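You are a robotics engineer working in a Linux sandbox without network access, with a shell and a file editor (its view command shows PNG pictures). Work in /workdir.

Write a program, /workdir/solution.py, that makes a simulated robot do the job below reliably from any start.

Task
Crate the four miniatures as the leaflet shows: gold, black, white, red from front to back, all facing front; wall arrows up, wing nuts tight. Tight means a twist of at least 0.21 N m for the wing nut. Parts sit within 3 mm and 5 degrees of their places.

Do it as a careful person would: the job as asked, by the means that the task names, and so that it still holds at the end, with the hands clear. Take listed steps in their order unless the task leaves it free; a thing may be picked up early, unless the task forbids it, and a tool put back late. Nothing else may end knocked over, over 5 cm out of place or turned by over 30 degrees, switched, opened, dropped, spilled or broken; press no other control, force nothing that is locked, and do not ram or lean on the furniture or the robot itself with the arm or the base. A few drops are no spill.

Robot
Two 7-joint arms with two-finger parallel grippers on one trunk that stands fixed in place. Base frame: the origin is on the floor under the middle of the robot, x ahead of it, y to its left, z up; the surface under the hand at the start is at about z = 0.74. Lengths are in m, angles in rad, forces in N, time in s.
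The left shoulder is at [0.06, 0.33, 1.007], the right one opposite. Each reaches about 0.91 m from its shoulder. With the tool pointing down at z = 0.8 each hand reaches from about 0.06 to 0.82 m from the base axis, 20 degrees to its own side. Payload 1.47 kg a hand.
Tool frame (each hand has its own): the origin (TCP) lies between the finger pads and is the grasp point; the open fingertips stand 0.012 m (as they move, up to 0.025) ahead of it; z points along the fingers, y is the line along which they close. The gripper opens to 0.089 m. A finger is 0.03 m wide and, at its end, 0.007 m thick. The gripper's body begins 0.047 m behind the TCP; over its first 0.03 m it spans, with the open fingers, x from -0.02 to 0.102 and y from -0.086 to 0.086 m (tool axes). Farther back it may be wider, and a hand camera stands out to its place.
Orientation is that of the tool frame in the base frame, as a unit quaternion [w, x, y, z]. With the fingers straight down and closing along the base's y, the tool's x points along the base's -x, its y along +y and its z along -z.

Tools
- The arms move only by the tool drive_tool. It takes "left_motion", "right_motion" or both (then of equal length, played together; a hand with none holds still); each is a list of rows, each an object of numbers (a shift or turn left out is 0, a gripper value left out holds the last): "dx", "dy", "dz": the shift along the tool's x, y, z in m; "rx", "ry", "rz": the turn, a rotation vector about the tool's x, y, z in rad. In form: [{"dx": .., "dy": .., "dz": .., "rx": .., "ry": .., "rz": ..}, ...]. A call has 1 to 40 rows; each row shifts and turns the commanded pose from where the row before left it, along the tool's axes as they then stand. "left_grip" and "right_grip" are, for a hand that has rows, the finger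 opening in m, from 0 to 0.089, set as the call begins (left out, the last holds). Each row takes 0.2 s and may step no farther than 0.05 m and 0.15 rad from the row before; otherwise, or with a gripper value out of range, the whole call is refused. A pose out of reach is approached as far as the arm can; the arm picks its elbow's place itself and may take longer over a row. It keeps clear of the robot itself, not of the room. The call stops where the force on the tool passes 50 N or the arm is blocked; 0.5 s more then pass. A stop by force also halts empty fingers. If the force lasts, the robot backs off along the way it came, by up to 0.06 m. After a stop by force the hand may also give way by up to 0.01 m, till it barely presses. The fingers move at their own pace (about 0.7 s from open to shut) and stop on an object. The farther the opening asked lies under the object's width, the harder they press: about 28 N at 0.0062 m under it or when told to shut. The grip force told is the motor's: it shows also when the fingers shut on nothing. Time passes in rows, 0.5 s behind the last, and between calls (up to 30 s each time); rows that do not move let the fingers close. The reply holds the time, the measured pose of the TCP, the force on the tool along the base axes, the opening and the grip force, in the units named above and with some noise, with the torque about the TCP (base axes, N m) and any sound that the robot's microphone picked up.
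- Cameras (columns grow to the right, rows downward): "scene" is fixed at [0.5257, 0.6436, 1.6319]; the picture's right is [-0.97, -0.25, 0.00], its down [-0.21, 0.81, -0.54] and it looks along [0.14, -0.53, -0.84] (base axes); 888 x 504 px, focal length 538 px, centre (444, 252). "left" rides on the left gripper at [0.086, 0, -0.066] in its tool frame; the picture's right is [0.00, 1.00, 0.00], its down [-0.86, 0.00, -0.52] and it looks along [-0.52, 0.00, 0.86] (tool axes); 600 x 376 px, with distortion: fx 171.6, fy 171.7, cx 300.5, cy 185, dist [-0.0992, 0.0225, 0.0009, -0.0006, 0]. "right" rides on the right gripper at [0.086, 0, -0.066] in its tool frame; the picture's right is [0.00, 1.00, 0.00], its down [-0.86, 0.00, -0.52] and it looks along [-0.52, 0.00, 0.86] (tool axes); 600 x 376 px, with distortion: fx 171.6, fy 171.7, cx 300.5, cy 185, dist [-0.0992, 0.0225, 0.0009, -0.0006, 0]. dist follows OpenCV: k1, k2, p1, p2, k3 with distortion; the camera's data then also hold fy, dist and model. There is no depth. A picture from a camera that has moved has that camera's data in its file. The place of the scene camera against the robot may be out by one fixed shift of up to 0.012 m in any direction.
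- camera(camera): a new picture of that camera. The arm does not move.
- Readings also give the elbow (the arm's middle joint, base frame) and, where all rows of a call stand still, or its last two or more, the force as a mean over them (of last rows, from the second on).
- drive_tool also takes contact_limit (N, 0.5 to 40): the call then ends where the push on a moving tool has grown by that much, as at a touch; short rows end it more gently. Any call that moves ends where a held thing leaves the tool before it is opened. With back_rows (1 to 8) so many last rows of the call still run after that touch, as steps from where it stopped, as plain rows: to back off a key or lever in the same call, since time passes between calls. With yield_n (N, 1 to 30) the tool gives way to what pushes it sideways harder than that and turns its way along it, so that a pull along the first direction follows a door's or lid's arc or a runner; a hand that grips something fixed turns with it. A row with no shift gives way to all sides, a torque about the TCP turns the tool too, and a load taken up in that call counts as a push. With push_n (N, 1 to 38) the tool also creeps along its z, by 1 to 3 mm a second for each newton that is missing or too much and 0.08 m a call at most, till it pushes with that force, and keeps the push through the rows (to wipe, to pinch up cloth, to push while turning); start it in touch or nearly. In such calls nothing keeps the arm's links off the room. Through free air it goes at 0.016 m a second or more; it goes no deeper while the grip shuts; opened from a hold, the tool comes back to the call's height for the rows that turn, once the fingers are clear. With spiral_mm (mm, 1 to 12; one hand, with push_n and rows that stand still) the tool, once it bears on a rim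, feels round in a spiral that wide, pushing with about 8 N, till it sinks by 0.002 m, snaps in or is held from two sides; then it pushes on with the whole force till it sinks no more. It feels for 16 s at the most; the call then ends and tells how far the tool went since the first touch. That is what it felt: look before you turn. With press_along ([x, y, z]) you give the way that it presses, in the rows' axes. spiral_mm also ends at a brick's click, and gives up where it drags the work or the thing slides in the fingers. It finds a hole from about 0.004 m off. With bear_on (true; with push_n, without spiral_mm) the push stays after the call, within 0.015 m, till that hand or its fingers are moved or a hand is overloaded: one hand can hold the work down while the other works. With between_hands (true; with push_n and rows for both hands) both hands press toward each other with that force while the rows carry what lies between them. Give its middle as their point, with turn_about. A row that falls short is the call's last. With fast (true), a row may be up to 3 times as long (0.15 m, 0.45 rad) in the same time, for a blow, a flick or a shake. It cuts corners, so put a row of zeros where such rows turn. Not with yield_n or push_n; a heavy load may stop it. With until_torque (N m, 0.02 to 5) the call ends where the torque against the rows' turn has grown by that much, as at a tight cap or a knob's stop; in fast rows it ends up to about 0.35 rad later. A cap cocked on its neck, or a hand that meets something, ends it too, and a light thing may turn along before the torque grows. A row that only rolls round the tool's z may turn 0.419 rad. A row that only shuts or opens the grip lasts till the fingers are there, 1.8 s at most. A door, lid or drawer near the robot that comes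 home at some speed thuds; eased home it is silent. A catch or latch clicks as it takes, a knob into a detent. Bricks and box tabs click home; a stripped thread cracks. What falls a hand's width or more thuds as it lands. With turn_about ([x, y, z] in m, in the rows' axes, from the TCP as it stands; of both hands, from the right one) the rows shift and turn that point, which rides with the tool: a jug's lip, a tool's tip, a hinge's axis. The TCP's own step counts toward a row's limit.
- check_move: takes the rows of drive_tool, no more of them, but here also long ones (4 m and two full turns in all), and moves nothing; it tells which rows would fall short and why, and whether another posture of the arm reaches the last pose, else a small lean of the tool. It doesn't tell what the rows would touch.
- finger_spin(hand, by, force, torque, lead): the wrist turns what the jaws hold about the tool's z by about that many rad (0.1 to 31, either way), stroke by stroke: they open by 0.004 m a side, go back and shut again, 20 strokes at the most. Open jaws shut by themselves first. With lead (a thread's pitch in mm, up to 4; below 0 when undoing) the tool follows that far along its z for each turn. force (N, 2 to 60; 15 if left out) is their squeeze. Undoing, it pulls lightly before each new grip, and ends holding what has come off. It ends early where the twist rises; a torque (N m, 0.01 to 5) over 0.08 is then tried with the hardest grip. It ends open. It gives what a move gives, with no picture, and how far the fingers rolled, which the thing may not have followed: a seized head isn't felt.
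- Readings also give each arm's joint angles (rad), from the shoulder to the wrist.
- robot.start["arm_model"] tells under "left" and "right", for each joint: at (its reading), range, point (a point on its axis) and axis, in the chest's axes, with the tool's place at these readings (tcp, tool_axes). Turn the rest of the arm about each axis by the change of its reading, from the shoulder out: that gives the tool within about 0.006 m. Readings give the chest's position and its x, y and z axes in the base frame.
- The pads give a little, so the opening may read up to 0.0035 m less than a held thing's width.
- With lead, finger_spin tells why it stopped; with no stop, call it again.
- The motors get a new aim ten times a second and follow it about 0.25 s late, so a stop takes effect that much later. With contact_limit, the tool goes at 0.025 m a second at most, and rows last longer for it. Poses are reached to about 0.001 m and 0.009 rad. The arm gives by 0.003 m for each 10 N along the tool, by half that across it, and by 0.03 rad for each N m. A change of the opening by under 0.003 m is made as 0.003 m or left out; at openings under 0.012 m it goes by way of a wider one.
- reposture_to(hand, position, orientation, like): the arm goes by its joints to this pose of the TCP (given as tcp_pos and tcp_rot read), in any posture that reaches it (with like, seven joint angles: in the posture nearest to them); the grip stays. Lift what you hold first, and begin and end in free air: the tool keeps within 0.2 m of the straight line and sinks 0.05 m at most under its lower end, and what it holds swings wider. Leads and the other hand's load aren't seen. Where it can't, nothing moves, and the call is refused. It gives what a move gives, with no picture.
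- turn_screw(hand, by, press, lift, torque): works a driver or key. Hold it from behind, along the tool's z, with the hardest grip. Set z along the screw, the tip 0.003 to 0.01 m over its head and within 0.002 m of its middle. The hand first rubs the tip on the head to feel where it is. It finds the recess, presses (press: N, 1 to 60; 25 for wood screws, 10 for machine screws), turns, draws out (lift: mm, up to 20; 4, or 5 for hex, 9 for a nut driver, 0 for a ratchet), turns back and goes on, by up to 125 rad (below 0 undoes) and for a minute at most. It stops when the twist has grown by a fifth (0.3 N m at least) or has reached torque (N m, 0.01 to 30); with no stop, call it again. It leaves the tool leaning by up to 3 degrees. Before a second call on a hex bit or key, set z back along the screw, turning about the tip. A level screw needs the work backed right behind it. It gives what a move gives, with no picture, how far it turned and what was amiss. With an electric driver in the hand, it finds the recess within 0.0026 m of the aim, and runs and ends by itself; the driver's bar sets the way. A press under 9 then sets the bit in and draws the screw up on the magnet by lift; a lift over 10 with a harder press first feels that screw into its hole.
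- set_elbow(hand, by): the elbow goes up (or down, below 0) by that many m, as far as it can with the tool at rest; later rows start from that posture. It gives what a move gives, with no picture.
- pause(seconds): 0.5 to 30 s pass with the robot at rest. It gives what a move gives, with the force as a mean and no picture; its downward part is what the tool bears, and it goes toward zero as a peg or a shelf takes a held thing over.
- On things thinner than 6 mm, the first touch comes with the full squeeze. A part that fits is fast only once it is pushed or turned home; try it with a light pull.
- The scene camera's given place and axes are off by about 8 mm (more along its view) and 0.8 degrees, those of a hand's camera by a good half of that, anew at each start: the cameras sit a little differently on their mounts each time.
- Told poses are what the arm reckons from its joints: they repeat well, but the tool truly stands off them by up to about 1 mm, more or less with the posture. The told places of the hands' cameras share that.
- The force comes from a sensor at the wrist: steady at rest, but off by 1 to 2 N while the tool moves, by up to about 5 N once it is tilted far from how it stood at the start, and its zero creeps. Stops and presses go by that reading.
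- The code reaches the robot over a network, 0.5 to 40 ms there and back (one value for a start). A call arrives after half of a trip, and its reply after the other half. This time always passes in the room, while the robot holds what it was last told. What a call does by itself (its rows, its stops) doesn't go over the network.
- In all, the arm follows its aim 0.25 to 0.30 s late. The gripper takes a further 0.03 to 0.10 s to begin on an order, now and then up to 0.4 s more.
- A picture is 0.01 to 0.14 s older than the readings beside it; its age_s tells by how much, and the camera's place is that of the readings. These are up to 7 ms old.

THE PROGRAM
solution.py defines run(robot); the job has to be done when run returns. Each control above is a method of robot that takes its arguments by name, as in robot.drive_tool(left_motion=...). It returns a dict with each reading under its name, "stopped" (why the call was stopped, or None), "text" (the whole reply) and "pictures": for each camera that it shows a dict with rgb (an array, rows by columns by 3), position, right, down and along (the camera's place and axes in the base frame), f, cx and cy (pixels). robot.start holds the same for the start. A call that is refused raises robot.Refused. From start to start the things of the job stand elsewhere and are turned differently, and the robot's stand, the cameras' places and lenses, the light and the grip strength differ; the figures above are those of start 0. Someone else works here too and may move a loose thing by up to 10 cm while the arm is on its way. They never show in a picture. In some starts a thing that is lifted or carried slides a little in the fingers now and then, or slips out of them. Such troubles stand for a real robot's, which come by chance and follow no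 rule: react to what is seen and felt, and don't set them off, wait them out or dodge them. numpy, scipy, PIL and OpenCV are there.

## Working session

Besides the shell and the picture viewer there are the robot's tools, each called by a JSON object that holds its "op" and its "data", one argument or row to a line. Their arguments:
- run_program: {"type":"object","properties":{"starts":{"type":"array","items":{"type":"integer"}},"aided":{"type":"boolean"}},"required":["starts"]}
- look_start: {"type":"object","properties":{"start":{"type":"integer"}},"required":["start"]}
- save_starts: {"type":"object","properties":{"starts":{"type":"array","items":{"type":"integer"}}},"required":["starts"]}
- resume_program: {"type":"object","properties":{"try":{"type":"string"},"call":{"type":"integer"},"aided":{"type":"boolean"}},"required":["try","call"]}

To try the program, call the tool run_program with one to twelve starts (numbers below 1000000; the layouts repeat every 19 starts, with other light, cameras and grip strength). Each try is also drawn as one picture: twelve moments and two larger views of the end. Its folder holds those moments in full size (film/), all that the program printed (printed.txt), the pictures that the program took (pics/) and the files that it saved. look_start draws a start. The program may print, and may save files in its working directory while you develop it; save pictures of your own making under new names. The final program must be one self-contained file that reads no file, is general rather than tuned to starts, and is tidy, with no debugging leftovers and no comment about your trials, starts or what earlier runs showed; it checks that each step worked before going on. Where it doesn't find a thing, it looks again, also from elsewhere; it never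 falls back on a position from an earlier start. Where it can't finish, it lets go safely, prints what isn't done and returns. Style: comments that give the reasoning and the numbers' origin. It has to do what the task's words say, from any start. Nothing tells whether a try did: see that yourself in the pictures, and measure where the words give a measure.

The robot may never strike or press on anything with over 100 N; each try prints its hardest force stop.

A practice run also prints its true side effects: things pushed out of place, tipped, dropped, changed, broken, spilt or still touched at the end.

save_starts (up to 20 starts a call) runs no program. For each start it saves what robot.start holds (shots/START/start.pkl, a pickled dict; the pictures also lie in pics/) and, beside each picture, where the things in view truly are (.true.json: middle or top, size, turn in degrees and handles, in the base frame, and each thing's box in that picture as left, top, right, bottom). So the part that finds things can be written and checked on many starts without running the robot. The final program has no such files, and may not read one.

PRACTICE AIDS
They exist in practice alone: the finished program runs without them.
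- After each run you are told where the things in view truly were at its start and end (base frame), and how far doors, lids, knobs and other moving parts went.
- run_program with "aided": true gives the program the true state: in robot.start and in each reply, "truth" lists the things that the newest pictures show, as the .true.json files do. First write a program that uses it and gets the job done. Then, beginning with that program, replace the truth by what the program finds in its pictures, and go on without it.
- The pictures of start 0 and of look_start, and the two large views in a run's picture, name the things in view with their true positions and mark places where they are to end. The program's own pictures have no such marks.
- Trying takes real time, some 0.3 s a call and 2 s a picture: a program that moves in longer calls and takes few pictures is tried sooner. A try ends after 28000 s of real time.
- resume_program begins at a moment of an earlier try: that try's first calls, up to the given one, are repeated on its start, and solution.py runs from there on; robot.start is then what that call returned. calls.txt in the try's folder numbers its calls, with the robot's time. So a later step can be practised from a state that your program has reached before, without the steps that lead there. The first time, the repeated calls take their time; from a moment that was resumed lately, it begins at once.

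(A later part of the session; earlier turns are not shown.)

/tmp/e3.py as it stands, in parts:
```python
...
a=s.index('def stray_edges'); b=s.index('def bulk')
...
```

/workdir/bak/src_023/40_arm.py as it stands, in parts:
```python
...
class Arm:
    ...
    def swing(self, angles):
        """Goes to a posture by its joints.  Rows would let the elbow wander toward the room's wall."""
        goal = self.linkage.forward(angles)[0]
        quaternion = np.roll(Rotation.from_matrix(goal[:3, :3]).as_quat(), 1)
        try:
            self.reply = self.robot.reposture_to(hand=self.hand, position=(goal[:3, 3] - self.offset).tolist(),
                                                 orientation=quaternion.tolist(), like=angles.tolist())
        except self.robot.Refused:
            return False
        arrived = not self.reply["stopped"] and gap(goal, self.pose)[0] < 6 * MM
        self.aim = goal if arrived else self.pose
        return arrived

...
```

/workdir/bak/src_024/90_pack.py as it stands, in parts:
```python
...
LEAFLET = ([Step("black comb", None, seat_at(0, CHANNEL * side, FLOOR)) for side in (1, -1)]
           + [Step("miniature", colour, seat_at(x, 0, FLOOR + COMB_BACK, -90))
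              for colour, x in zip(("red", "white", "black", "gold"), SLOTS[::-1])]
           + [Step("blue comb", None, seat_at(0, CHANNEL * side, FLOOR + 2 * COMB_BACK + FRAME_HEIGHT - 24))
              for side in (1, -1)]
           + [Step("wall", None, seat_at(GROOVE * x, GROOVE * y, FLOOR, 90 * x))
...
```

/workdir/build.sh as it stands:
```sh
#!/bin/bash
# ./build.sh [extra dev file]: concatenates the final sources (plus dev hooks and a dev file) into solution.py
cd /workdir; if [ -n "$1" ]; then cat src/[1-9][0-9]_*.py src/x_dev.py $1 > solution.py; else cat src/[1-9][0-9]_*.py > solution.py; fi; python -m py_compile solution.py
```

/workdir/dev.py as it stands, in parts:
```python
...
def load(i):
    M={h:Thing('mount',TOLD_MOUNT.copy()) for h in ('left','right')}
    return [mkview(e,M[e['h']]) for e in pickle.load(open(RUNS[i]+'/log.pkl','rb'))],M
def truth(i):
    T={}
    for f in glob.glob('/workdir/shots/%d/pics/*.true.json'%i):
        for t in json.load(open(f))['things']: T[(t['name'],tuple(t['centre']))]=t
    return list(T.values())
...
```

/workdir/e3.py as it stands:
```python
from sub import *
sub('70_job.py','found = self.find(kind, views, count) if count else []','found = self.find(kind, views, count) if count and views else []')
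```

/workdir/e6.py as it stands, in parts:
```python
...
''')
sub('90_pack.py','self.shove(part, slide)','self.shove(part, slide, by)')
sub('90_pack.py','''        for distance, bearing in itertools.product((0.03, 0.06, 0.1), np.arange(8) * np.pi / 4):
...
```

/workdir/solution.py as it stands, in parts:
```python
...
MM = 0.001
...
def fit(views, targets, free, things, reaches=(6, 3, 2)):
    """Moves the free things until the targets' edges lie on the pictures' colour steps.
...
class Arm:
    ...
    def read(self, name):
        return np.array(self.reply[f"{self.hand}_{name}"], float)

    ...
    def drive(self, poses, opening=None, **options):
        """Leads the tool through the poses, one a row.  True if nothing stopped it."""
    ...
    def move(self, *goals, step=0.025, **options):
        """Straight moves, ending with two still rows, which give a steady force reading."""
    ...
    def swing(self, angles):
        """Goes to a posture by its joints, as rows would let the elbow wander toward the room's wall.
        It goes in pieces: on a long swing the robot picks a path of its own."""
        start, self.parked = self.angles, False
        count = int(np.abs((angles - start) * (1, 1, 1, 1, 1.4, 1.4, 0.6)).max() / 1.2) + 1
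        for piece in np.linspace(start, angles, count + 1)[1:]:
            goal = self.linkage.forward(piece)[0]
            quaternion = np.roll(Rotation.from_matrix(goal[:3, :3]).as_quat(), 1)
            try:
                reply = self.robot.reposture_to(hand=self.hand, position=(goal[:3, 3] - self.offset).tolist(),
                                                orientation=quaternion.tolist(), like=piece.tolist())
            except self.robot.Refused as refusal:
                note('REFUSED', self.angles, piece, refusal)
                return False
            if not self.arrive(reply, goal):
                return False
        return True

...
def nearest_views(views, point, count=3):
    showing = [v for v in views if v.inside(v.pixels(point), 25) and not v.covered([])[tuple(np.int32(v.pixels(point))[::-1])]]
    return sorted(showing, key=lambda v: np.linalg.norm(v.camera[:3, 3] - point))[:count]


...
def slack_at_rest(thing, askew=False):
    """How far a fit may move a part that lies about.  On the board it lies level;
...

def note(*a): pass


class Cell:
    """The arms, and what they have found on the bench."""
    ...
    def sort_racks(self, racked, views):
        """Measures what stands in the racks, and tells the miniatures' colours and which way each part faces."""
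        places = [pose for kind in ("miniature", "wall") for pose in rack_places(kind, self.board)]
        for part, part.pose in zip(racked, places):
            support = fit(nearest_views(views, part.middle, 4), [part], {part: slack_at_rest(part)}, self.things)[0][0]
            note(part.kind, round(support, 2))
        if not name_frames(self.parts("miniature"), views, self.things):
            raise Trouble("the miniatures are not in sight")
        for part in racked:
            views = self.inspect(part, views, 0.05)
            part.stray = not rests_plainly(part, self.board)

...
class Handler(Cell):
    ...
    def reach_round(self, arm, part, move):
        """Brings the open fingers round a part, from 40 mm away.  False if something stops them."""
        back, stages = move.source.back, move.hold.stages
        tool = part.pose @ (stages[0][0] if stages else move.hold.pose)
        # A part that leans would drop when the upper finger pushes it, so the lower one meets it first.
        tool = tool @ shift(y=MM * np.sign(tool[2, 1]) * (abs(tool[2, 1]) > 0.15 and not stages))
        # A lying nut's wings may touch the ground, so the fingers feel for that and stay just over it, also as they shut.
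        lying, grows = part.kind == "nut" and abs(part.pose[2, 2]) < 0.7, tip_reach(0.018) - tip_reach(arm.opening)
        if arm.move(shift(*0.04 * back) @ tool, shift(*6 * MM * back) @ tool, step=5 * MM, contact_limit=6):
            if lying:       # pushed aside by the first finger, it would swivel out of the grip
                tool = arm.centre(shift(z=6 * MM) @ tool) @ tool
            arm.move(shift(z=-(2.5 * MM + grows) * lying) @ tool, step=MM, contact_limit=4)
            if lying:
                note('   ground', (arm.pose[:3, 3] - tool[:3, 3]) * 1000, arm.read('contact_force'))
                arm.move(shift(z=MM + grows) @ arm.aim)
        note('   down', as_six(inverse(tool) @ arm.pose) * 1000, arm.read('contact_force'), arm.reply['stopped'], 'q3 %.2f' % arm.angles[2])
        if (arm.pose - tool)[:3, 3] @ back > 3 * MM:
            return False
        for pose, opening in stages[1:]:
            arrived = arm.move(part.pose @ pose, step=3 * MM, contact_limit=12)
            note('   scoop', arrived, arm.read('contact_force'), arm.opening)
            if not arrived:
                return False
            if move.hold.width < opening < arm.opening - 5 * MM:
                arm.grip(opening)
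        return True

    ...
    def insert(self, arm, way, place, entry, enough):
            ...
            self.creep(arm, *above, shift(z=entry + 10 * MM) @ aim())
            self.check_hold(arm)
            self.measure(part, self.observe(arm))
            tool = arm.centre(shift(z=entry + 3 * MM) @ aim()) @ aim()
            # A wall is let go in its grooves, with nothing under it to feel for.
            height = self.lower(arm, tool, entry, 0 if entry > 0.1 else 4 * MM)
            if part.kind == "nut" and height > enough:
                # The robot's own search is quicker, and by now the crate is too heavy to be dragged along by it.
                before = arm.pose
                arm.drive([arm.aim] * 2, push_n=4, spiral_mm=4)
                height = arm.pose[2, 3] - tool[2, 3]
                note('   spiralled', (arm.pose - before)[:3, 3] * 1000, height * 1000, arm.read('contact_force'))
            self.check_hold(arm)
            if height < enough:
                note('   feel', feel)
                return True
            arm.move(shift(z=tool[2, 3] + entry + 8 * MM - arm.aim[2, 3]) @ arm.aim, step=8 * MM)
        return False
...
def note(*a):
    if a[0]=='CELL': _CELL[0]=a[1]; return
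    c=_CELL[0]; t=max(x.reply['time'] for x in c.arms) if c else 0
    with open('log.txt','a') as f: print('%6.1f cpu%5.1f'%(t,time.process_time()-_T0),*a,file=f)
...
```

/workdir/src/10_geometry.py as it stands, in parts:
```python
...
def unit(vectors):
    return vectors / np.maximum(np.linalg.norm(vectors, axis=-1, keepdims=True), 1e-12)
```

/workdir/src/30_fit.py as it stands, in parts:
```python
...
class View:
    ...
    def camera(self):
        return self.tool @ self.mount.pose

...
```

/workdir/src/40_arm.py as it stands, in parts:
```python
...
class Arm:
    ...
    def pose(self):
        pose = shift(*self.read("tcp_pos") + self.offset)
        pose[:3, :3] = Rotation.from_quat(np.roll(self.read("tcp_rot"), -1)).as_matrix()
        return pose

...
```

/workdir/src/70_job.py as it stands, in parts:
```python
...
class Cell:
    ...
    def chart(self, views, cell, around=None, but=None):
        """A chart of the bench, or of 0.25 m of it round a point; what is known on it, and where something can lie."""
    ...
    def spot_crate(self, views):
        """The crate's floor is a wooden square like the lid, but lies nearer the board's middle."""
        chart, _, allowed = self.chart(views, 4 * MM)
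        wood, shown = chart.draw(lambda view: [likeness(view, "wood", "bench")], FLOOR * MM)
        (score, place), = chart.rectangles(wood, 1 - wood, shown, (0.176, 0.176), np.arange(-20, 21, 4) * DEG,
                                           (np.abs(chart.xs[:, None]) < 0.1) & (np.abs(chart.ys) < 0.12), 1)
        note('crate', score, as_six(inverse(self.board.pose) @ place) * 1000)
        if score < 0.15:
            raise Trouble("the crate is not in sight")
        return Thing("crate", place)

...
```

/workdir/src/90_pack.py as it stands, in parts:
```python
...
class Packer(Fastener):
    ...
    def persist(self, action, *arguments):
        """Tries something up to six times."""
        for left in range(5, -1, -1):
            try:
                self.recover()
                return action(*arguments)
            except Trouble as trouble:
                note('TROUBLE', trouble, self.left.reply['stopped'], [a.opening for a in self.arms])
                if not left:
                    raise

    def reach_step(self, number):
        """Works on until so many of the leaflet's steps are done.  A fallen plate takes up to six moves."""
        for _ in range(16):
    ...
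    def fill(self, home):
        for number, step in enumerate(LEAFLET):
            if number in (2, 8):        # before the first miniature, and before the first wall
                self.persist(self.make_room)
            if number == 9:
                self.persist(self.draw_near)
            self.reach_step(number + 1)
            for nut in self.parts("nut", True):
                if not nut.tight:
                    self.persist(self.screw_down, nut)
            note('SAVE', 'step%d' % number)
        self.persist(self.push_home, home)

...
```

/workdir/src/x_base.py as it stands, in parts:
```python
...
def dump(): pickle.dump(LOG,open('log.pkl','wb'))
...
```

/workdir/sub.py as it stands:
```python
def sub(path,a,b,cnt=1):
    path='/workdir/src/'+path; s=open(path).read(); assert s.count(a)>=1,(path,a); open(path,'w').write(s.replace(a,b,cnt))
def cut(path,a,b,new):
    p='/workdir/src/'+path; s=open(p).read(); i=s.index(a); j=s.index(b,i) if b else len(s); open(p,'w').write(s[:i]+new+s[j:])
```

```bash
cd /workdir && python - <<'E'
from sub import *
sub('90_pack.py', """                if not left:
                    raise

    def reach_step""", """                if not left:
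                    raise
                print(f"Trying again: {trouble}.")

    def reach_step""")
E
cat > clean.py <<'E'
# builds the clean solution.py from src/
import ast,glob,re,sys,py_compile
src=''.join(open(f).read() for f in sorted(glob.glob('/workdir/src/[1-9][0-9]_*.py')))
lines=src.split('\n'); drop=set()
for n in ast.walk(ast.parse(src)):
    if isinstance(n,ast.Expr) and isinstance(n.value,ast.Call) and getattr(n.value.func,'id','')=='note':
        drop|=set(range(n.lineno-1,n.end_lineno))
s='\n'.join(l for i,l in enumerate(lines) if i not in drop)
def rep(a,b):
    global s
    assert s.count(a)==1,(a,s.count(a)); s=s.replace(a,b)
rep("def note(*a): pass\n\n\n","")
rep("except self.robot.Refused as refusal:","except self.robot.Refused:")
rep("                before = arm.pose\n                arm.drive([arm.aim] * 2","                arm.drive([arm.aim] * 2")
rep("""            support = fit(nearest_views(views, part.middle, 4), [part], {part: slack_at_rest(part)}, self.things)[0][0]
""","""            fit(nearest_views(views, part.middle, 4), [part], {part: slack_at_rest(part)}, self.things)
""")
rep("""            arrived = arm.move(part.pose @ pose, step=3 * MM, contact_limit=12)
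            if not arrived:
""","""            if not arm.move(part.pose @ pose, step=3 * MM, contact_limit=12):
""")
assert 'note' not in re.findall(r'\w+',s)
out=sys.argv[1] if len(sys.argv)>1 else '/workdir/solution.py'
open(out,'w').write(s); py_compile.compile(out,doraise=True)
# unused names
t=ast.parse(s); words=re.findall(r'\w+',s); import collections; cnt=collections.Counter(words)
for n in ast.walk(t):
    if isinstance(n,(ast.FunctionDef,ast.ClassDef)) and cnt[n.name]==1 and not n.name.startswith('__') and n.name!='run': print('unused def',n.name)
    if isinstance(n,ast.FunctionDef):
        st=collections.Counter(); ld=collections.Counter()
        for m in ast.walk(n):
            if isinstance(m,ast.Name): (st if isinstance(m.ctx,ast.Store) else ld)[m.id]+=1
        for k in list(st)+[a.arg for a in n.args.args]:
            if not ld[k] and k not in('_','self'): print('unused local',n.name,k)
for n in t.body:
    if isinstance(n,ast.Assign):
        for m in ast.walk(n):
            if isinstance(m,ast.Name) and isinstance(m.ctx,ast.Store) and cnt[m.id]==1: print('unused const',m.id)
st=set(); ld=set()
for m in ast.walk(t):
    if isinstance(m,ast.Attribute): (st if isinstance(m.ctx,ast.Store) else ld).add(m.attr)
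print('attrs never read',st-ld); print(len(s.split('\n')),'lines, longest',max(map(len,s.split('\n'))))
E
python clean.py /tmp/clean.py
```

```text
unused local spot_crate allowed
unused local fill step
attrs never read {'edge', 'chosen'}
2791 lines, longest 149
```

```bash
cd /workdir && cat src/x28.py; cat src/x_base.py | head -40; ls shots | head -3; python - <<'E'
import json,glob
f=sorted(glob.glob('/workdir/shots/*/pics/*scene*.true.json'))[0]
d=json.load(open(f)); print(type(d), list(d)[:5] if isinstance(d,dict) else '')
for t in (d['things'] if isinstance(d,dict) else d): print({k:v for k,v in t.items() if k!='box'})
E
```

```text
def _fill(self,home):
    self.reach_step(1)
Packer.fill=_fill
import numpy as np, cv2, time, pickle, os, sys
from scipy.spatial.transform import Rotation as Rot
DOWN=np.array([[-1.,0,0],[0,1,0],[0,0,-1]])
def Rz(a): return Rot.from_rotvec([0,0,a]).as_matrix()
def Ry(a): return Rot.from_rotvec([0,a,0]).as_matrix()
def Rx(a): return Rot.from_rotvec([a,0,0]).as_matrix()
def q2R(q): return Rot.from_quat([q[1],q[2],q[3],q[0]]).as_matrix()
class B:
    def __init__(s,robot):
        s.r=robot; s.last=robot.start; s.n=0
    def pose(s,h): return np.array(s.last[h+'_tcp_pos']),q2R(s.last[h+'_tcp_rot'])
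    def rows(s,h,p,R,step=0.04,rstep=0.14):
        p0,R0=s.pose(h); p=np.array(p,float)
        rv=Rot.from_matrix(R0.T@R).as_rotvec()
        n=int(max(1,np.ceil(np.linalg.norm(p-p0)/step),np.ceil(np.linalg.norm(rv)/rstep)))
        out=[];Rc=R0
        for i in range(n):
            d=Rc.T@(p-p0)/n
            out.append(dict(zip(('dx','dy','dz','rx','ry','rz'),map(float,list(d)+list(rv/n)))))
            Rc=Rc@Rot.from_rotvec(rv/n).as_matrix()
        return out
    def go(s,h,p,R,grip=None,step=0.04,**kw):
        a={h+'_motion':s.rows(h,p,R,step)}
        if grip is not None:a[h+'_grip']=grip
        t=time.time()
        s.last=s.r.drive_tool(**a,**kw)
        q,Rq=s.pose(h)
        print('go',h,np.round(p,4),'err mm',np.round((q-p)*1000,1),'deg',np.round(np.degrees(Rot.from_matrix(Rq@R.T).as_rotvec()),2),s.last['stopped'],'t',s.last['time'],'real %.1f'%(time.time()-t),list(s.last.get('pictures',{})),s.last[h+'_joint angles'])
        return s.last
    def pic(s,c):
        t=time.time()
        r=s.r.camera(camera=c); s.n+=1
        print('pic',c,'real %.1f'%(time.time()-t),r.get('time'),list(r))
        return r['pictures'][c]
CAM=np.array([0.086,0,-0.066])
def T(yaw,tilt=0.0):
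    """yaw: direction (deg) in which the tool x (camera side) points; tilt: about tool y (deg)"""
    return Rz(np.radians(yaw)+np.pi)@DOWN@Ry(np.radians(tilt))
LOG=[]
def snap(b,h,tag=''):
0
1
10
<class 'dict'> ['time_s', 'things']
{'name': 'gold framed miniature', 'centre': [0.617, 0.22, 0.794], 'size': [0.132, 0.013, 0.09], 'yaw': -90.0, 'tilt': 0, 'foot_top_z': [0.749, 0.839]}
{'name': 'crate wall', 'centre': [0.697, 0.385, 0.805], 'size': [0.146, 0.005, 0.112], 'yaw': -90.0, 'tilt': 0, 'foot_top_z': [0.749, 0.861]}
{'name': 'black framed miniature', 'centre': [0.457, 0.22, 0.794], 'size': [0.132, 0.013, 0.09], 'yaw': -90.0, 'tilt': 0, 'foot_top_z': [0.749, 0.839]}
{'name': 'crate wall', 'centre': [0.617, 0.385, 0.805], 'size': [0.146, 0.005, 0.112], 'yaw': -90.0, 'tilt': 0, 'foot_top_z': [0.749, 0.861]}
{'name': 'white framed miniature', 'centre': [0.697, 0.22, 0.794], 'size': [0.132, 0.013, 0.09], 'yaw': -90.0, 'tilt': 0, 'foot_top_z': [0.749, 0.839]}
{'name': 'crate wall', 'centre': [0.537, 0.385, 0.805], 'size': [0.146, 0.005, 0.112], 'yaw': -90.0, 'tilt': 0, 'foot_top_z': [0.749, 0.861]}
{'name': 'red framed miniature', 'centre': [0.537, 0.22, 0.794], 'size': [0.132, 0.013, 0.09], 'yaw': -90.0, 'tilt': 0, 'foot_top_z': [0.749, 0.839]}
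{'name': 'crate wall', 'centre': [0.457, 0.385, 0.805], 'size': [0.146, 0.005, 0.112], 'yaw': -90.0, 'tilt': 0, 'foot_top_z': [0.749, 0.861]}
{'name': 'black foam comb', 'centre': [0.492, -0.1, 0.762], 'size': [0.026, 0.132, 0.026], 'yaw': -90.0, 'tilt': 0, 'foot_top_z': [0.749, 0.775]}
{'name': 'blue foam comb', 'centre': [0.657, -0.1, 0.761], 'size': [0.026, 0.132, 0.024], 'yaw': -90.0, 'tilt': 0, 'foot_top_z': [0.749, 0.773]}
{'name': 'lid batten', 'centre': [0.499, 0.035, 0.755], 'size': [0.018, 0.18, 0.012], 'yaw': 0.0, 'tilt': 0, 'foot_top_z': [0.749, 0.761]}
{'name': 'black foam comb', 'centre': [0.428, -0.275, 0.762], 'size': [0.026, 0.132, 0.026], 'yaw': -7.0, 'tilt': 0, 'foot_top_z': [0.749, 0.775]}
{'name': 'blue foam comb', 'centre': [0.657, -0.158, 0.761], 'size': [0.026, 0.132, 0.024], 'yaw': -90.0, 'tilt': 0, 'foot_top_z': [0.749, 0.773]}
{'name': 'lid batten', 'centre': [0.408, 0.026, 0.754], 'size': [0.018, 0.18, 0.012], 'yaw': 14.0, 'tilt': 16, 'foot_top_z': [0.74, 0.768]}
{'name': 'crate lid', 'centre': [0.656, -0.368, 0.763], 'size': [0.178, 0.178, 0.028], 'yaw': 90.0, 'tilt': 0, 'foot_top_z': [0.749, 0.777]}
{'name': 'wing nut', 'centre': [0.599, -0.244, 0.756], 'size': [0.032, 0.014, 0.018], 'yaw': 169.0, 'tilt': 90, 'foot_top_z': [0.749, 0.763]}
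```

```bash
cd /workdir && grep -n "\.edge\b\|\.chosen\|chosen" src/[1-9]*.py | cut -c1-200; sed -n '/^class Shape/,/^def /p' src/20_shapes.py | head -80; cat src/65_leaflet.py
```

```text
src/20_shapes.py:79:        self.outline_only, self.edge = rows[:, 12] > 0, rows[:, 13].astype(int)
src/30_fit.py:135:        chosen = np.nonzero(shown)[0]
src/30_fit.py:139:        return chosen[~self.hidden(points[chosen], others, but=thing)]
src/30_fit.py:151:        chosen = view.edge_points(thing, things)
src/30_fit.py:152:        here = view.project(apply(seen, shape.points[chosen]))
src/30_fit.py:153:        ahead = view.project(apply(seen, shape.points[chosen] + 0.1 * MM * shape.along[chosen]))
src/30_fit.py:154:        self.chosen, self.points, self.start = chosen, shape.points[chosen], here
src/30_fit.py:158:        if len(chosen):
class Shape:
    """Solids and marks, with points sampled along all edges that can show."""

    def __init__(self, solids, marks=(), spacing=3.0):
        self.solids = solids
        most = max(len(s.planes) for s in solids)
        self.planes = np.array([np.pad(s.planes, ((0, most - len(s.planes)), (0, 0)), "edge")
                                for s in solids])
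        self.low = np.array([s.corners.min(0) for s in solids])
        self.high = np.array([s.corners.max(0) for s in solids])
        self.corners = np.vstack([s.corners for s in solids])
        self.skin = np.vstack([s.skin for s in solids])
        self.bounds = np.array([self.low.min(0), self.high.max(0)])
        edges, rows = [e for s in solids if s.drawn for e in s.edges] + list(marks), []
        for number, (a, b, n1, n2, outline) in enumerate(edges):
            count = int(np.ceil(np.linalg.norm(b - a) / (spacing * MM)))
            rows += [np.r_[a + (b - a) * (i + 0.5) / count, unit(b - a), n1, n2, outline, number]
                     for i in range(count)]
        rows = np.array(rows).reshape(-1, 14)
        # Where solids join, an edge is left only if they don't continue each other's faces:
        # of the three free quadrants round it, none or two are filled.
        points, n1, n2 = rows[:, :3], rows[:, 6:9], rows[:, 9:12]
        out, side = unit(n1 + n2) * 0.2 * MM, unit(n1 - n2) * 0.2 * MM
        filled = [self.clearance(points + d, MM) < 0 for d in (side - 0.3 * out, -side - 0.3 * out, out)]
        rows = rows[(np.sum(filled, axis=0) % 2 == 0) | (np.abs(n1 - n2).sum(1) == 0)]
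        self.points, self.along, self.n1, self.n2 = (rows[:, k:k + 3] for k in (0, 3, 6, 9))
        self.outline_only, self.edge = rows[:, 12] > 0, rows[:, 13].astype(int)

    def clearance(self, points, far=0.1):
        """At least how far each point lies outside (below 0: inside), up to far."""
        found = np.full(len(points), far)
        near = np.nonzero(np.maximum(self.bounds[0] - points, points - self.bounds[1]).max(1) < far)[0]
        apart = np.maximum(self.low - points[near, None], points[near, None] - self.high)
        point, solid = np.nonzero(apart.max(2) < far)
        planes = self.planes[solid]
        over = (np.einsum("npk,nk->np", planes[..., :3], points[near[point]]) + planes[..., 3]).max(1, initial=-1)
        boxed = np.linalg.norm(apart[point, solid].clip(0), axis=1)
        np.minimum.at(found, near[point], np.where(boxed > 0, np.maximum(over, boxed), over))
        return found

    def hides(self, eye, points, margin=-0.1 * MM):
        """Which of the points are hidden from the eye (both in the shape's own frame)."""
        rays = points - eye
        rays[np.abs(rays) < 1e-9] = 1e-9
        near = (self.low - abs(margin) - eye)[None] / rays[:, None]
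        far = (self.high + abs(margin) - eye)[None] / rays[:, None]
        point, solid = np.nonzero(np.minimum(near, far).max(2).clip(0) < np.maximum(near, far).min(2).clip(None, 1))
        planes = self.planes[solid]
        start = planes[..., :3] @ eye + planes[..., 3] - margin
        slope = np.einsum("npk,nk->np", planes[..., :3], rays[point])
        cross = -start / np.where(np.abs(slope) < 1e-12, 1e-12, slope)
        enter = np.where(slope <= -1e-12, cross, 0).max(1, initial=0)
        leave = np.where(slope > -1e-12, cross, 1).min(1, initial=1)
        hidden = np.zeros(len(points), bool)
        hidden[point[enter < leave]] = True
        return hidden


SIDES = (-1, 1)
CORNERS = list(itertools.product(SIDES, SIDES))

# Heights over the crate's feet, and places from its middle (mm); x runs front to back.
FLOOR, POST_TOP, STUD_TOP = 22.0, 134.0, 163.5
CHANNEL, GROOVE, STUD = 40.0, 76.5, 80.5
SLOTS = (-48.0, -16.0, 16.0, 48.0)
COMB_BACK, FRAME_HEIGHT, LID_THICK, BATTEN_THICK = 10.0, 90.0, 5.0, 12.0
NUT_BODY = 8.0


def crate_shape():


# ------------------------------------------------------------------ the leaflet

def seat_at(x, y, z, yaw=0):
    return flat(x * MM, y * MM, z * MM, yaw * DEG)


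NUT_SEAT = POST_TOP + LID_THICK + BATTEN_THICK
Step = collections.namedtuple("Step", "kind colour seat")
# The leaflet's steps; the front is the robot's side.  The nuts go on crosswise.
LEAFLET = ([Step("black comb", None, seat_at(0, CHANNEL * side, FLOOR)) for side in (1, -1)]
           + [Step("miniature", colour, seat_at(x, 0, FLOOR + COMB_BACK, -90))
              for colour, x in zip(("red", "white", "black", "gold"), SLOTS[::-1])]
           + [Step("blue comb", None, seat_at(0, CHANNEL * side, FLOOR + 2 * COMB_BACK + FRAME_HEIGHT - 24))
              for side in (1, -1)]
           + [Step("wall", None, seat_at(GROOVE * x, GROOVE * y, FLOOR, 90 * x))
              for x, y in ((-1, 0), (1, 0), (0, -1), (0, 1))]
           + [Step("lid", None, seat_at(0, 0, POST_TOP))]
           + [Step("batten", None, seat_at(0, STUD * side, POST_TOP + LID_THICK)) for side in (1, -1)]
           + [Step("nut", None, seat_at(STUD * x, STUD * y, NUT_SEAT)) for x, y in ((-1, -1), (1, 1), (-1, 1), (1, -1))])
# How far over their seats (mm) two kinds of part are let go.  A wall slides home in its grooves;
# any lower, the opening finger would shove the miniatures.  A nut slips down to where its thread takes.
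LET_GO = collections.defaultdict(float, wall=9.0, nut=6.0)
# How far over its seat each kind of part first meets what guides it, in mm.
ENTRY = {"black comb": 5, "miniature": 16, "blue comb": 14, "wall": POST_TOP - FLOOR,
         "lid": STUD_TOP - POST_TOP, "batten": STUD_TOP - POST_TOP - LID_THICK,
         "nut": STUD_TOP - NUT_SEAT}
```

```bash
cd /workdir && python - <<'E'
from sub import *
sub('20_shapes.py', "for number, (a, b, n1, n2, outline) in enumerate(edges):", "for a, b, n1, n2, outline in edges:")
sub('20_shapes.py', """            rows += [np.r_[a + (b - a) * (i + 0.5) / count, unit(b - a), n1, n2, outline, number]
                     for i in range(count)]
        rows = np.array(rows).reshape(-1, 14)""", """            rows += [np.r_[a + (b - a) * (i + 0.5) / count, unit(b - a), n1, n2, outline] for i in range(count)]
        rows = np.array(rows).reshape(-1, 13)""")
sub('20_shapes.py', "self.outline_only, self.edge = rows[:, 12] > 0, rows[:, 13].astype(int)", "self.outline_only = rows[:, 12] > 0")
sub('30_fit.py', "self.chosen, self.points, self.start = chosen, shape.points[chosen], here", "self.points, self.start = shape.points[chosen], here")
sub('70_job.py', "chart, _, allowed = self.chart(views, 4 * MM)", "chart = self.chart(views, 4 * MM)[0]")
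sub('90_pack.py', "        for number, step in enumerate(LEAFLET):\n            if number in (2, 8)", "        for number in range(len(LEAFLET)):\n            if number in (2, 8)")
E
cat > src/x29.py <<'E'

def _fill(self,home):
    note('SAVE','end')
    for t in self.things:
        print('BELIEF',t.kind,'|',t.colour,'|',*np.round(t.middle*1e3,1),'|',*np.round(t.pose[:3,0],3),'|',*np.round(t.pose[:3,2],3),'|',t.stray,t.lost,file=open('belief.txt','a'))
    tr=self.robot.camera(camera='scene').get('truth')
    pickle.dump(tr,open('truth.pkl','wb'))
Packer.fill=_fill
E
cat > t60.py <<'E'
import sys,glob,pickle,numpy as np
KEY={'miniature':'miniature','wall':'wall','lid':'crate lid','batten':'batten','nut':'nut','blue comb':'blue foam','black comb':'black foam'}
for d in sorted(glob.glob('runs/%s_*'%sys.argv[1])):
    try: tr=pickle.load(open(d+'/truth.pkl','rb'))
    except Exception: print(d,'NO TRUTH',open(d+'/printed.txt').read()[-200:]); continue
    tr=tr['things'] if isinstance(tr,dict) else tr
    out=[];n=0;worst=0;face=[]
    for l in open(d+'/belief.txt'):
        a=[x.strip() for x in l[7:].split('|')]
        if a[0] not in KEY: continue
        n+=1;p=np.array(a[2].split(),float);x=np.array(a[3].split(),float);z=np.array(a[4].split(),float)
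        c=[t for t in tr if KEY[a[0]] in t['name']]
        if not c: out.append('%s unseen'%a[0]); continue
        t=min(c,key=lambda t:np.linalg.norm(np.array(t['centre'])*1e3-p)); e=np.linalg.norm(np.array(t['centre'])*1e3-p)
        if e>(7 if a[0]=='nut' else 4): out.append('%s %.0f mm at %s'%(a[0],e,p.round()))
        else: worst=max(worst,e)
        if a[0]=='miniature':
            if a[1] not in t['name']: out.append('COLOUR %s vs %s'%(a[1],t['name']))
            dy=(np.degrees(np.arctan2(x[1],x[0]))-t['yaw']+180)%360-180
            if abs(dy)>5: out.append('FACE %s %.0f'%(a[1],dy))
        if a[0] in('wall','miniature') and (z[2]>0.9)!=(abs(t['tilt'])<25): out.append('UP %s %s %s'%(a[0],z,t['tilt']))
        if 'True' in a[5]: out.append('%s stray/lost %s'%(a[0],a[5]))
    print(d[5:],n,'worst %.1f'%worst,out)
E
./build.sh src/x29.py
```

```text
(no output)
```

{"op": "run_program", "data": {
  "starts": [200,201,202,203,204,205,206,207,208],
  "aided": true
}}

```text
start 200: the program ran to its end; ended at 124 s after 58 calls; force stops 0; side effects: none; picture: runs/046_start200/film.png
truly, at the start (base frame, m): gold framed miniature middle [0.517, 0.22, 0.794], turned -90.0 degrees; crate wall middle [0.597, 0.385, 0.805], turned -90.0 degrees; black framed miniature middle [0.357, 0.22, 0.794], turned -90.0 degrees; crate wall middle [0.517, 0.385, 0.805], turned -90.0 degrees; white framed miniature middle [0.597, 0.22, 0.794], turned -90.0 degrees; crate wall middle [0.437, 0.385, 0.805], turned -90.0 degrees; red framed miniature middle [0.437, 0.22, 0.794], turned -90.0 degrees; crate wall middle [0.357, 0.385, 0.805], turned -90.0 degrees; black foam comb middle [0.392, -0.1, 0.762], turned -90.0 degrees; blue foam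 comb middle [0.557, -0.1, 0.761], turned -90.0 degrees; lid batten middle [0.399, 0.035, 0.755], turned 0.0 degrees; black foam comb middle [0.392, -0.158, 0.762], turned -90.0 degrees; blue foam comb middle [0.557, -0.158, 0.761], turned -90.0 degrees; lid batten middle [0.304, 0.11, 0.752], turned 173.0 degrees; crate lid middle [0.518, -0.389, 0.763], turned -100.0 degrees; wing nut middle [0.488, -0.224, 0.756], turned 170.0 degrees
truly, at the end (base frame, m): gold framed miniature middle [0.517, 0.22, 0.794], turned -90.0 degrees; crate wall middle [0.597, 0.385, 0.805], turned -90.0 degrees; black framed miniature middle [0.357, 0.22, 0.794], turned -90.0 degrees; crate wall middle [0.517, 0.385, 0.805], turned -90.0 degrees; white framed miniature middle [0.597, 0.22, 0.794], turned -90.0 degrees; crate wall middle [0.437, 0.385, 0.805], turned -90.0 degrees; red framed miniature middle [0.437, 0.22, 0.794], turned -90.0 degrees; crate wall middle [0.357, 0.385, 0.805], turned -90.0 degrees; black foam comb middle [0.392, -0.1, 0.762], turned -90.0 degrees; blue foam comb middle [0.557, -0.1, 0.761], turned -90.0 degrees; lid batten middle [0.399, 0.035, 0.755], turned 0.0 degrees; black foam comb middle [0.392, -0.158, 0.762], turned -90.0 degrees; blue foam comb middle [0.557, -0.158, 0.761], turned -90.0 degrees; lid batten middle [0.304, 0.11, 0.752], turned 173.0 degrees; crate lid middle [0.518, -0.389, 0.763], turned -100.0 degrees; wing nut middle [0.49, -0.224, 0.755], turned 170.0 degrees
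The crate is packed and shut.

start 201: the program ran to its end; ended at 135 s after 59 calls; force stops 0; side effects: none; picture: runs/046_start201/film.png
truly, at the start (base frame, m): gold framed miniature middle [0.567, 0.27, 0.794], turned -90.0 degrees; crate wall middle [0.647, 0.435, 0.805], turned -90.0 degrees; black framed miniature middle [0.407, 0.27, 0.794], turned -90.0 degrees; crate wall middle [0.567, 0.435, 0.805], turned -90.0 degrees; white framed miniature middle [0.647, 0.27, 0.794], turned -90.0 degrees; crate wall middle [0.487, 0.435, 0.805], turned -90.0 degrees; red framed miniature middle [0.487, 0.27, 0.794], turned -90.0 degrees; crate wall middle [0.407, 0.435, 0.805], turned -90.0 degrees; black foam comb middle [0.442, -0.05, 0.762], turned -90.0 degrees; blue foam comb middle [0.638, -0.051, 0.761], turned 84.0 degrees; lid batten middle [0.449, 0.085, 0.755], turned 0.0 degrees; black foam comb middle [0.595, -0.104, 0.762], turned -92.0 degrees; blue foam comb middle [0.386, -0.216, 0.761], turned 20.0 degrees; lid batten middle [0.397, 0.085, 0.755], turned 0.0 degrees; crate lid middle [0.63, -0.319, 0.763], turned -78.0 degrees; wing nut middle [0.613, -0.184, 0.756], turned -103.0 degrees
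truly, at the end (base frame, m): gold framed miniature middle [0.567, 0.27, 0.794], turned -90.0 degrees; crate wall middle [0.647, 0.435, 0.805], turned -90.0 degrees; black framed miniature middle [0.407, 0.27, 0.794], turned -90.0 degrees; crate wall middle [0.567, 0.435, 0.805], turned -90.0 degrees; white framed miniature middle [0.647, 0.27, 0.794], turned -90.0 degrees; crate wall middle [0.487, 0.435, 0.805], turned -90.0 degrees; red framed miniature middle [0.487, 0.27, 0.794], turned -90.0 degrees; crate wall middle [0.407, 0.435, 0.805], turned -90.0 degrees; black foam comb middle [0.442, -0.05, 0.762], turned -90.0 degrees; blue foam comb middle [0.638, -0.051, 0.761], turned 84.0 degrees; lid batten middle [0.449, 0.085, 0.755], turned 0.0 degrees; black foam comb middle [0.595, -0.104, 0.762], turned -92.0 degrees; blue foam comb middle [0.386, -0.216, 0.761], turned 20.0 degrees; lid batten middle [0.397, 0.085, 0.755], turned 0.0 degrees; crate lid middle [0.63, -0.319, 0.763], turned -78.0 degrees; wing nut middle [0.613, -0.182, 0.755], turned -103.0 degrees
The crate is packed and shut.

start 202: the program ran to its end; ended at 140 s after 66 calls; force stops 0; side effects: none; picture: runs/046_start202/film.png
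truly, at the start (base frame, m): gold framed miniature middle [0.567, 0.17, 0.794], turned -90.0 degrees; crate wall middle [0.647, 0.335, 0.805], turned -90.0 degrees; black framed miniature middle [0.407, 0.17, 0.794], turned -90.0 degrees; crate wall middle [0.567, 0.335, 0.805], turned -90.0 degrees; white framed miniature middle [0.647, 0.17, 0.794], turned -90.0 degrees; crate wall middle [0.487, 0.335, 0.805], turned -90.0 degrees; red framed miniature middle [0.487, 0.17, 0.794], turned -90.0 degrees; crate wall middle [0.407, 0.335, 0.805], turned -90.0 degrees; black foam comb middle [0.442, -0.15, 0.762], turned -90.0 degrees; blue foam comb middle [0.607, -0.15, 0.761], turned -90.0 degrees; lid batten middle [0.449, -0.015, 0.755], turned 0.0 degrees; black foam comb middle [0.442, -0.208, 0.762], turned -90.0 degrees; blue foam comb middle [0.607, -0.208, 0.761], turned -90.0 degrees; lid batten middle [0.397, -0.015, 0.755], turned 0.0 degrees; crate lid middle [0.587, -0.345, 0.763], turned -90.0 degrees; wing nut middle [0.456, -0.365, 0.756], turned 10.0 degrees
truly, at the end (base frame, m): gold framed miniature middle [0.567, 0.17, 0.794], turned -90.0 degrees; crate wall middle [0.647, 0.335, 0.805], turned -90.0 degrees; black framed miniature middle [0.407, 0.17, 0.794], turned -90.0 degrees; crate wall middle [0.567, 0.335, 0.805], turned -90.0 degrees; white framed miniature middle [0.647, 0.17, 0.794], turned -90.0 degrees; crate wall middle [0.487, 0.335, 0.805], turned -90.0 degrees; red framed miniature middle [0.487, 0.17, 0.794], turned -90.0 degrees; crate wall middle [0.407, 0.335, 0.805], turned -90.0 degrees; black foam comb middle [0.442, -0.15, 0.762], turned -90.0 degrees; blue foam comb middle [0.607, -0.15, 0.761], turned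 -90.0 degrees; lid batten middle [0.449, -0.015, 0.755], turned 0.0 degrees; black foam comb middle [0.442, -0.208, 0.762], turned -90.0 degrees; blue foam comb middle [0.607, -0.208, 0.761], turned -90.0 degrees; lid batten middle [0.397, -0.015, 0.755], turned 0.0 degrees; crate lid middle [0.587, -0.345, 0.763], turned -90.0 degrees; wing nut middle [0.458, -0.365, 0.755], turned 10.0 degrees
The crate is packed and shut.

start 203: the program ran to its end; ended at 142 s after 65 calls; force stops 0; side effects: none; picture: runs/046_start203/film.png
truly, at the start (base frame, m): gold framed miniature middle [0.517, 0.27, 0.794], turned -90.0 degrees; crate wall middle [0.597, 0.435, 0.805], turned -90.0 degrees; black framed miniature middle [0.357, 0.27, 0.794], turned -90.0 degrees; crate wall middle [0.517, 0.435, 0.805], turned -90.0 degrees; white framed miniature middle [0.597, 0.27, 0.794], turned -90.0 degrees; crate wall middle [0.437, 0.435, 0.805], turned -90.0 degrees; red framed miniature middle [0.437, 0.27, 0.794], turned -90.0 degrees; crate wall middle [0.357, 0.435, 0.805], turned -90.0 degrees; black foam comb middle [0.392, -0.05, 0.762], turned -90.0 degrees; blue foam comb middle [0.557, -0.05, 0.761], turned -90.0 degrees; lid batten middle [0.399, 0.085, 0.755], turned 0.0 degrees; black foam comb middle [0.345, -0.11, 0.762], turned 89.0 degrees; blue foam comb middle [0.557, -0.108, 0.761], turned -90.0 degrees; lid batten middle [0.314, 0.068, 0.755], turned -159.0 degrees; crate lid middle [0.623, -0.267, 0.763], turned 1.0 degrees; wing nut middle [0.391, -0.357, 0.746], turned 48.0 degrees
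truly, at the end (base frame, m): gold framed miniature middle [0.517, 0.27, 0.794], turned -90.0 degrees; crate wall middle [0.597, 0.435, 0.805], turned -90.0 degrees; black framed miniature middle [0.357, 0.27, 0.794], turned -90.0 degrees; crate wall middle [0.517, 0.435, 0.805], turned -90.0 degrees; white framed miniature middle [0.597, 0.27, 0.794], turned -90.0 degrees; crate wall middle [0.437, 0.435, 0.805], turned -90.0 degrees; red framed miniature middle [0.437, 0.27, 0.794], turned -90.0 degrees; crate wall middle [0.357, 0.435, 0.805], turned -90.0 degrees; black foam comb middle [0.392, -0.05, 0.762], turned -90.0 degrees; blue foam comb middle [0.557, -0.05, 0.761], turned -90.0 degrees; lid batten middle [0.399, 0.085, 0.755], turned 0.0 degrees; black foam comb middle [0.345, -0.11, 0.762], turned 89.0 degrees; blue foam comb middle [0.557, -0.108, 0.761], turned -90.0 degrees; lid batten middle [0.314, 0.068, 0.755], turned -159.0 degrees; crate lid middle [0.623, -0.267, 0.763], turned 1.0 degrees; wing nut middle [0.391, -0.357, 0.746], turned 48.0 degrees
The crate is packed and shut.

start 204: the program ran to its end; ended at 125 s after 58 calls; force stops 0; side effects: none; picture: runs/046_start204/film.png
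truly, at the start (base frame, m): gold framed miniature middle [0.567, 0.22, 0.794], turned -90.0 degrees; crate wall middle [0.647, 0.385, 0.805], turned -90.0 degrees; black framed miniature middle [0.407, 0.22, 0.794], turned -90.0 degrees; crate wall middle [0.567, 0.385, 0.805], turned -90.0 degrees; white framed miniature middle [0.647, 0.22, 0.794], turned -90.0 degrees; crate wall middle [0.487, 0.385, 0.805], turned -90.0 degrees; red framed miniature middle [0.487, 0.22, 0.794], turned -90.0 degrees; crate wall middle [0.407, 0.385, 0.805], turned -90.0 degrees; black foam comb middle [0.442, -0.1, 0.762], turned -90.0 degrees; blue foam comb middle [0.607, -0.1, 0.761], turned -90.0 degrees; lid batten middle [0.449, 0.035, 0.755], turned 0.0 degrees; black foam comb middle [0.442, -0.158, 0.762], turned -90.0 degrees; blue foam comb middle [0.607, -0.158, 0.761], turned -90.0 degrees; lid batten middle [0.397, 0.035, 0.755], turned 0.0 degrees; crate lid middle [0.662, -0.337, 0.763], turned 118.0 degrees; wing nut middle [0.484, -0.305, 0.755], turned -56.0 degrees
truly, at the end (base frame, m): gold framed miniature middle [0.567, 0.22, 0.794], turned -90.0 degrees; crate wall middle [0.647, 0.385, 0.805], turned -90.0 degrees; black framed miniature middle [0.407, 0.22, 0.794], turned -90.0 degrees; crate wall middle [0.567, 0.385, 0.805], turned -90.0 degrees; white framed miniature middle [0.647, 0.22, 0.794], turned -90.0 degrees; crate wall middle [0.487, 0.385, 0.805], turned -90.0 degrees; red framed miniature middle [0.487, 0.22, 0.794], turned -90.0 degrees; crate wall middle [0.407, 0.385, 0.805], turned -90.0 degrees; black foam comb middle [0.442, -0.1, 0.762], turned -90.0 degrees; blue foam comb middle [0.607, -0.1, 0.761], turned -90.0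 degrees; lid batten middle [0.449, 0.035, 0.755], turned 0.0 degrees; black foam comb middle [0.442, -0.158, 0.762], turned -90.0 degrees; blue foam comb middle [0.607, -0.158, 0.761], turned -90.0 degrees; lid batten middle [0.397, 0.035, 0.755], turned 0.0 degrees; crate lid middle [0.662, -0.337, 0.763], turned 118.0 degrees; wing nut middle [0.484, -0.305, 0.755], turned -56.0 degrees
The crate is packed and shut.

start 205: the program ran to its end; ended at 126 s after 59 calls; force stops 0; side effects: none; picture: runs/046_start205/film.png
truly, at the start (base frame, m): gold framed miniature middle [0.567, 0.27, 0.794], turned -90.0 degrees; crate wall middle [0.647, 0.435, 0.805], turned -90.0 degrees; black framed miniature middle [0.407, 0.27, 0.794], turned -90.0 degrees; crate wall middle [0.567, 0.435, 0.805], turned -90.0 degrees; white framed miniature middle [0.647, 0.27, 0.794], turned -90.0 degrees; crate wall middle [0.487, 0.435, 0.805], turned -90.0 degrees; red framed miniature middle [0.487, 0.27, 0.794], turned -90.0 degrees; crate wall middle [0.407, 0.435, 0.805], turned -90.0 degrees; black foam comb middle [0.442, -0.05, 0.762], turned -90.0 degrees; blue foam comb middle [0.656, -0.059, 0.761], turned -93.0 degrees; lid batten middle [0.471, 0.097, 0.755], turned 179.0 degrees; black foam comb middle [0.331, -0.143, 0.753], turned 8.0 degrees; blue foam comb middle [0.607, -0.108, 0.761], turned -90.0 degrees; lid batten middle [0.397, 0.085, 0.755], turned 0.0 degrees; crate lid middle [0.637, -0.244, 0.763], turned 16.0 degrees; wing nut middle [0.441, -0.199, 0.756], turned -151.0 degrees
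truly, at the end (base frame, m): gold framed miniature middle [0.567, 0.27, 0.794], turned -90.0 degrees; crate wall middle [0.647, 0.435, 0.805], turned -90.0 degrees; black framed miniature middle [0.407, 0.27, 0.794], turned -90.0 degrees; crate wall middle [0.567, 0.435, 0.805], turned -90.0 degrees; white framed miniature middle [0.647, 0.27, 0.794], turned -90.0 degrees; crate wall middle [0.487, 0.435, 0.805], turned -90.0 degrees; red framed miniature middle [0.487, 0.27, 0.794], turned -90.0 degrees; crate wall middle [0.407, 0.435, 0.805], turned -90.0 degrees; black foam comb middle [0.442, -0.05, 0.762], turned -90.0 degrees; blue foam comb middle [0.656, -0.059, 0.761], turned -93.0 degrees; lid batten middle [0.471, 0.097, 0.755], turned 179.0 degrees; black foam comb middle [0.331, -0.143, 0.753], turned 8.0 degrees; blue foam comb middle [0.607, -0.108, 0.761], turned -90.0 degrees; lid batten middle [0.397, 0.085, 0.755], turned 0.0 degrees; crate lid middle [0.637, -0.244, 0.763], turned 16.0 degrees; wing nut middle [0.443, -0.197, 0.755], turned -151.0 degrees
The crate is packed and shut.

start 206: the program ran to its end; ended at 141 s after 65 calls; force stops 0; side effects: none; picture: runs/046_start206/film.png
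truly, at the start (base frame, m): gold framed miniature middle [0.617, 0.27, 0.794], turned -90.0 degrees; crate wall middle [0.697, 0.435, 0.805], turned -90.0 degrees; black framed miniature middle [0.457, 0.27, 0.794], turned -90.0 degrees; crate wall middle [0.617, 0.435, 0.805], turned -90.0 degrees; white framed miniature middle [0.697, 0.27, 0.794], turned -90.0 degrees; crate wall middle [0.537, 0.435, 0.805], turned -90.0 degrees; red framed miniature middle [0.537, 0.27, 0.794], turned -90.0 degrees; crate wall middle [0.457, 0.435, 0.805], turned -90.0 degrees; black foam comb middle [0.492, -0.05, 0.762], turned -90.0 degrees; blue foam comb middle [0.682, -0.044, 0.761], turned -97.0 degrees; lid batten middle [0.499, 0.085, 0.755], turned 0.0 degrees; black foam comb middle [0.492, -0.108, 0.762], turned -90.0 degrees; blue foam comb middle [0.657, -0.108, 0.761], turned -90.0 degrees; lid batten middle [0.447, 0.085, 0.755], turned 0.0 degrees; crate lid middle [0.604, -0.26, 0.763], turned 175.0 degrees; wing nut middle [0.477, -0.17, 0.758], turned 0.0 degrees
truly, at the end (base frame, m): gold framed miniature middle [0.617, 0.27, 0.794], turned -90.0 degrees; crate wall middle [0.697, 0.435, 0.805], turned -90.0 degrees; black framed miniature middle [0.457, 0.27, 0.794], turned -90.0 degrees; crate wall middle [0.617, 0.435, 0.805], turned -90.0 degrees; white framed miniature middle [0.697, 0.27, 0.794], turned -90.0 degrees; crate wall middle [0.537, 0.435, 0.805], turned -90.0 degrees; red framed miniature middle [0.537, 0.27, 0.794], turned -90.0 degrees; crate wall middle [0.457, 0.435, 0.805], turned -90.0 degrees; black foam comb middle [0.492, -0.05, 0.762], turned -90.0 degrees; blue foam comb middle [0.682, -0.044, 0.761], turned -97.0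 degrees; lid batten middle [0.499, 0.085, 0.755], turned 0.0 degrees; black foam comb middle [0.492, -0.108, 0.762], turned -90.0 degrees; blue foam comb middle [0.657, -0.108, 0.761], turned -90.0 degrees; lid batten middle [0.447, 0.085, 0.755], turned 0.0 degrees; crate lid middle [0.604, -0.26, 0.763], turned 176.0 degrees; wing nut middle [0.477, -0.17, 0.758], turned 0.0 degrees
The crate is packed and shut.

start 207: the program ran to its end; ended at 124 s after 59 calls; force stops 0; side effects: none; picture: runs/046_start207/film.png
truly, at the start (base frame, m): gold framed miniature middle [0.567, 0.22, 0.794], turned -90.0 degrees; crate wall middle [0.647, 0.385, 0.805], turned -90.0 degrees; black framed miniature middle [0.407, 0.22, 0.794], turned -90.0 degrees; crate wall middle [0.567, 0.385, 0.805], turned -90.0 degrees; white framed miniature middle [0.647, 0.22, 0.794], turned -90.0 degrees; crate wall middle [0.487, 0.385, 0.805], turned -90.0 degrees; red framed miniature middle [0.487, 0.22, 0.794], turned -90.0 degrees; crate wall middle [0.407, 0.385, 0.805], turned -90.0 degrees; black foam comb middle [0.442, -0.1, 0.762], turned -90.0 degrees; blue foam comb middle [0.607, -0.1, 0.761], turned -90.0 degrees; lid batten middle [0.449, 0.035, 0.755], turned 0.0 degrees; black foam comb middle [0.356, -0.262, 0.761], turned -21.0 degrees; blue foam comb middle [0.562, -0.197, 0.761], turned -54.0 degrees; lid batten middle [0.397, 0.035, 0.755], turned 0.0 degrees; crate lid middle [0.581, -0.411, 0.762], turned 113.0 degrees; wing nut middle [0.427, -0.22, 0.758], turned 0.0 degrees
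truly, at the end (base frame, m): gold framed miniature middle [0.567, 0.22, 0.794], turned -90.0 degrees; crate wall middle [0.647, 0.385, 0.805], turned -90.0 degrees; black framed miniature middle [0.407, 0.22, 0.794], turned -90.0 degrees; crate wall middle [0.567, 0.385, 0.805], turned -90.0 degrees; white framed miniature middle [0.647, 0.22, 0.794], turned -90.0 degrees; crate wall middle [0.487, 0.385, 0.805], turned -90.0 degrees; red framed miniature middle [0.487, 0.22, 0.794], turned -90.0 degrees; crate wall middle [0.407, 0.385, 0.805], turned -90.0 degrees; black foam comb middle [0.442, -0.1, 0.762], turned -90.0 degrees; blue foam comb middle [0.607, -0.1, 0.761], turned -90.0 degrees; lid batten middle [0.449, 0.035, 0.755], turned 0.0 degrees; black foam comb middle [0.356, -0.262, 0.761], turned -21.0 degrees; blue foam comb middle [0.562, -0.197, 0.761], turned -54.0 degrees; lid batten middle [0.397, 0.035, 0.755], turned 0.0 degrees; crate lid middle [0.581, -0.411, 0.762], turned 113.0 degrees; wing nut middle [0.427, -0.22, 0.758], turned 0.0 degrees
The crate is packed and shut.

start 208: the program ran to its end; ended at 131 s after 59 calls; force stops 0; side effects: none; picture: runs/046_start208/film.png
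truly, at the start (base frame, m): gold framed miniature middle [0.617, 0.27, 0.794], turned -90.0 degrees; crate wall middle [0.697, 0.435, 0.805], turned -90.0 degrees; black framed miniature middle [0.457, 0.27, 0.794], turned -90.0 degrees; crate wall middle [0.617, 0.435, 0.805], turned -90.0 degrees; white framed miniature middle [0.697, 0.27, 0.794], turned -90.0 degrees; crate wall middle [0.537, 0.435, 0.805], turned -90.0 degrees; red framed miniature middle [0.537, 0.27, 0.794], turned -90.0 degrees; crate wall middle [0.457, 0.435, 0.805], turned -90.0 degrees; black foam comb middle [0.492, -0.05, 0.762], turned -90.0 degrees; blue foam comb middle [0.657, -0.05, 0.761], turned -90.0 degrees; lid batten middle [0.499, 0.085, 0.755], turned 0.0 degrees; black foam comb middle [0.492, -0.108, 0.762], turned -90.0 degrees; blue foam comb middle [0.692, -0.118, 0.761], turned -91.0 degrees; lid batten middle [0.403, 0.165, 0.753], turned -170.0 degrees; crate lid middle [0.711, -0.309, 0.763], turned -110.0 degrees; wing nut middle [0.478, -0.203, 0.755], turned 69.0 degrees
truly, at the end (base frame, m): gold framed miniature middle [0.617, 0.27, 0.794], turned -90.0 degrees; crate wall middle [0.697, 0.435, 0.805], turned -90.0 degrees; black framed miniature middle [0.457, 0.27, 0.794], turned -90.0 degrees; crate wall middle [0.617, 0.435, 0.805], turned -90.0 degrees; white framed miniature middle [0.697, 0.27, 0.794], turned -90.0 degrees; crate wall middle [0.537, 0.435, 0.805], turned -90.0 degrees; red framed miniature middle [0.537, 0.27, 0.794], turned -90.0 degrees; crate wall middle [0.457, 0.435, 0.805], turned -90.0 degrees; black foam comb middle [0.492, -0.05, 0.762], turned -90.0 degrees; blue foam comb middle [0.657, -0.05, 0.761], turned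 -90.0 degrees; lid batten middle [0.499, 0.085, 0.755], turned 0.0 degrees; black foam comb middle [0.492, -0.108, 0.762], turned -90.0 degrees; blue foam comb middle [0.692, -0.118, 0.761], turned -91.0 degrees; lid batten middle [0.403, 0.165, 0.753], turned -170.0 degrees; crate lid middle [0.711, -0.309, 0.763], turned -110.0 degrees; wing nut middle [0.478, -0.203, 0.755], turned 69.0 degrees
The crate is packed and shut.
```

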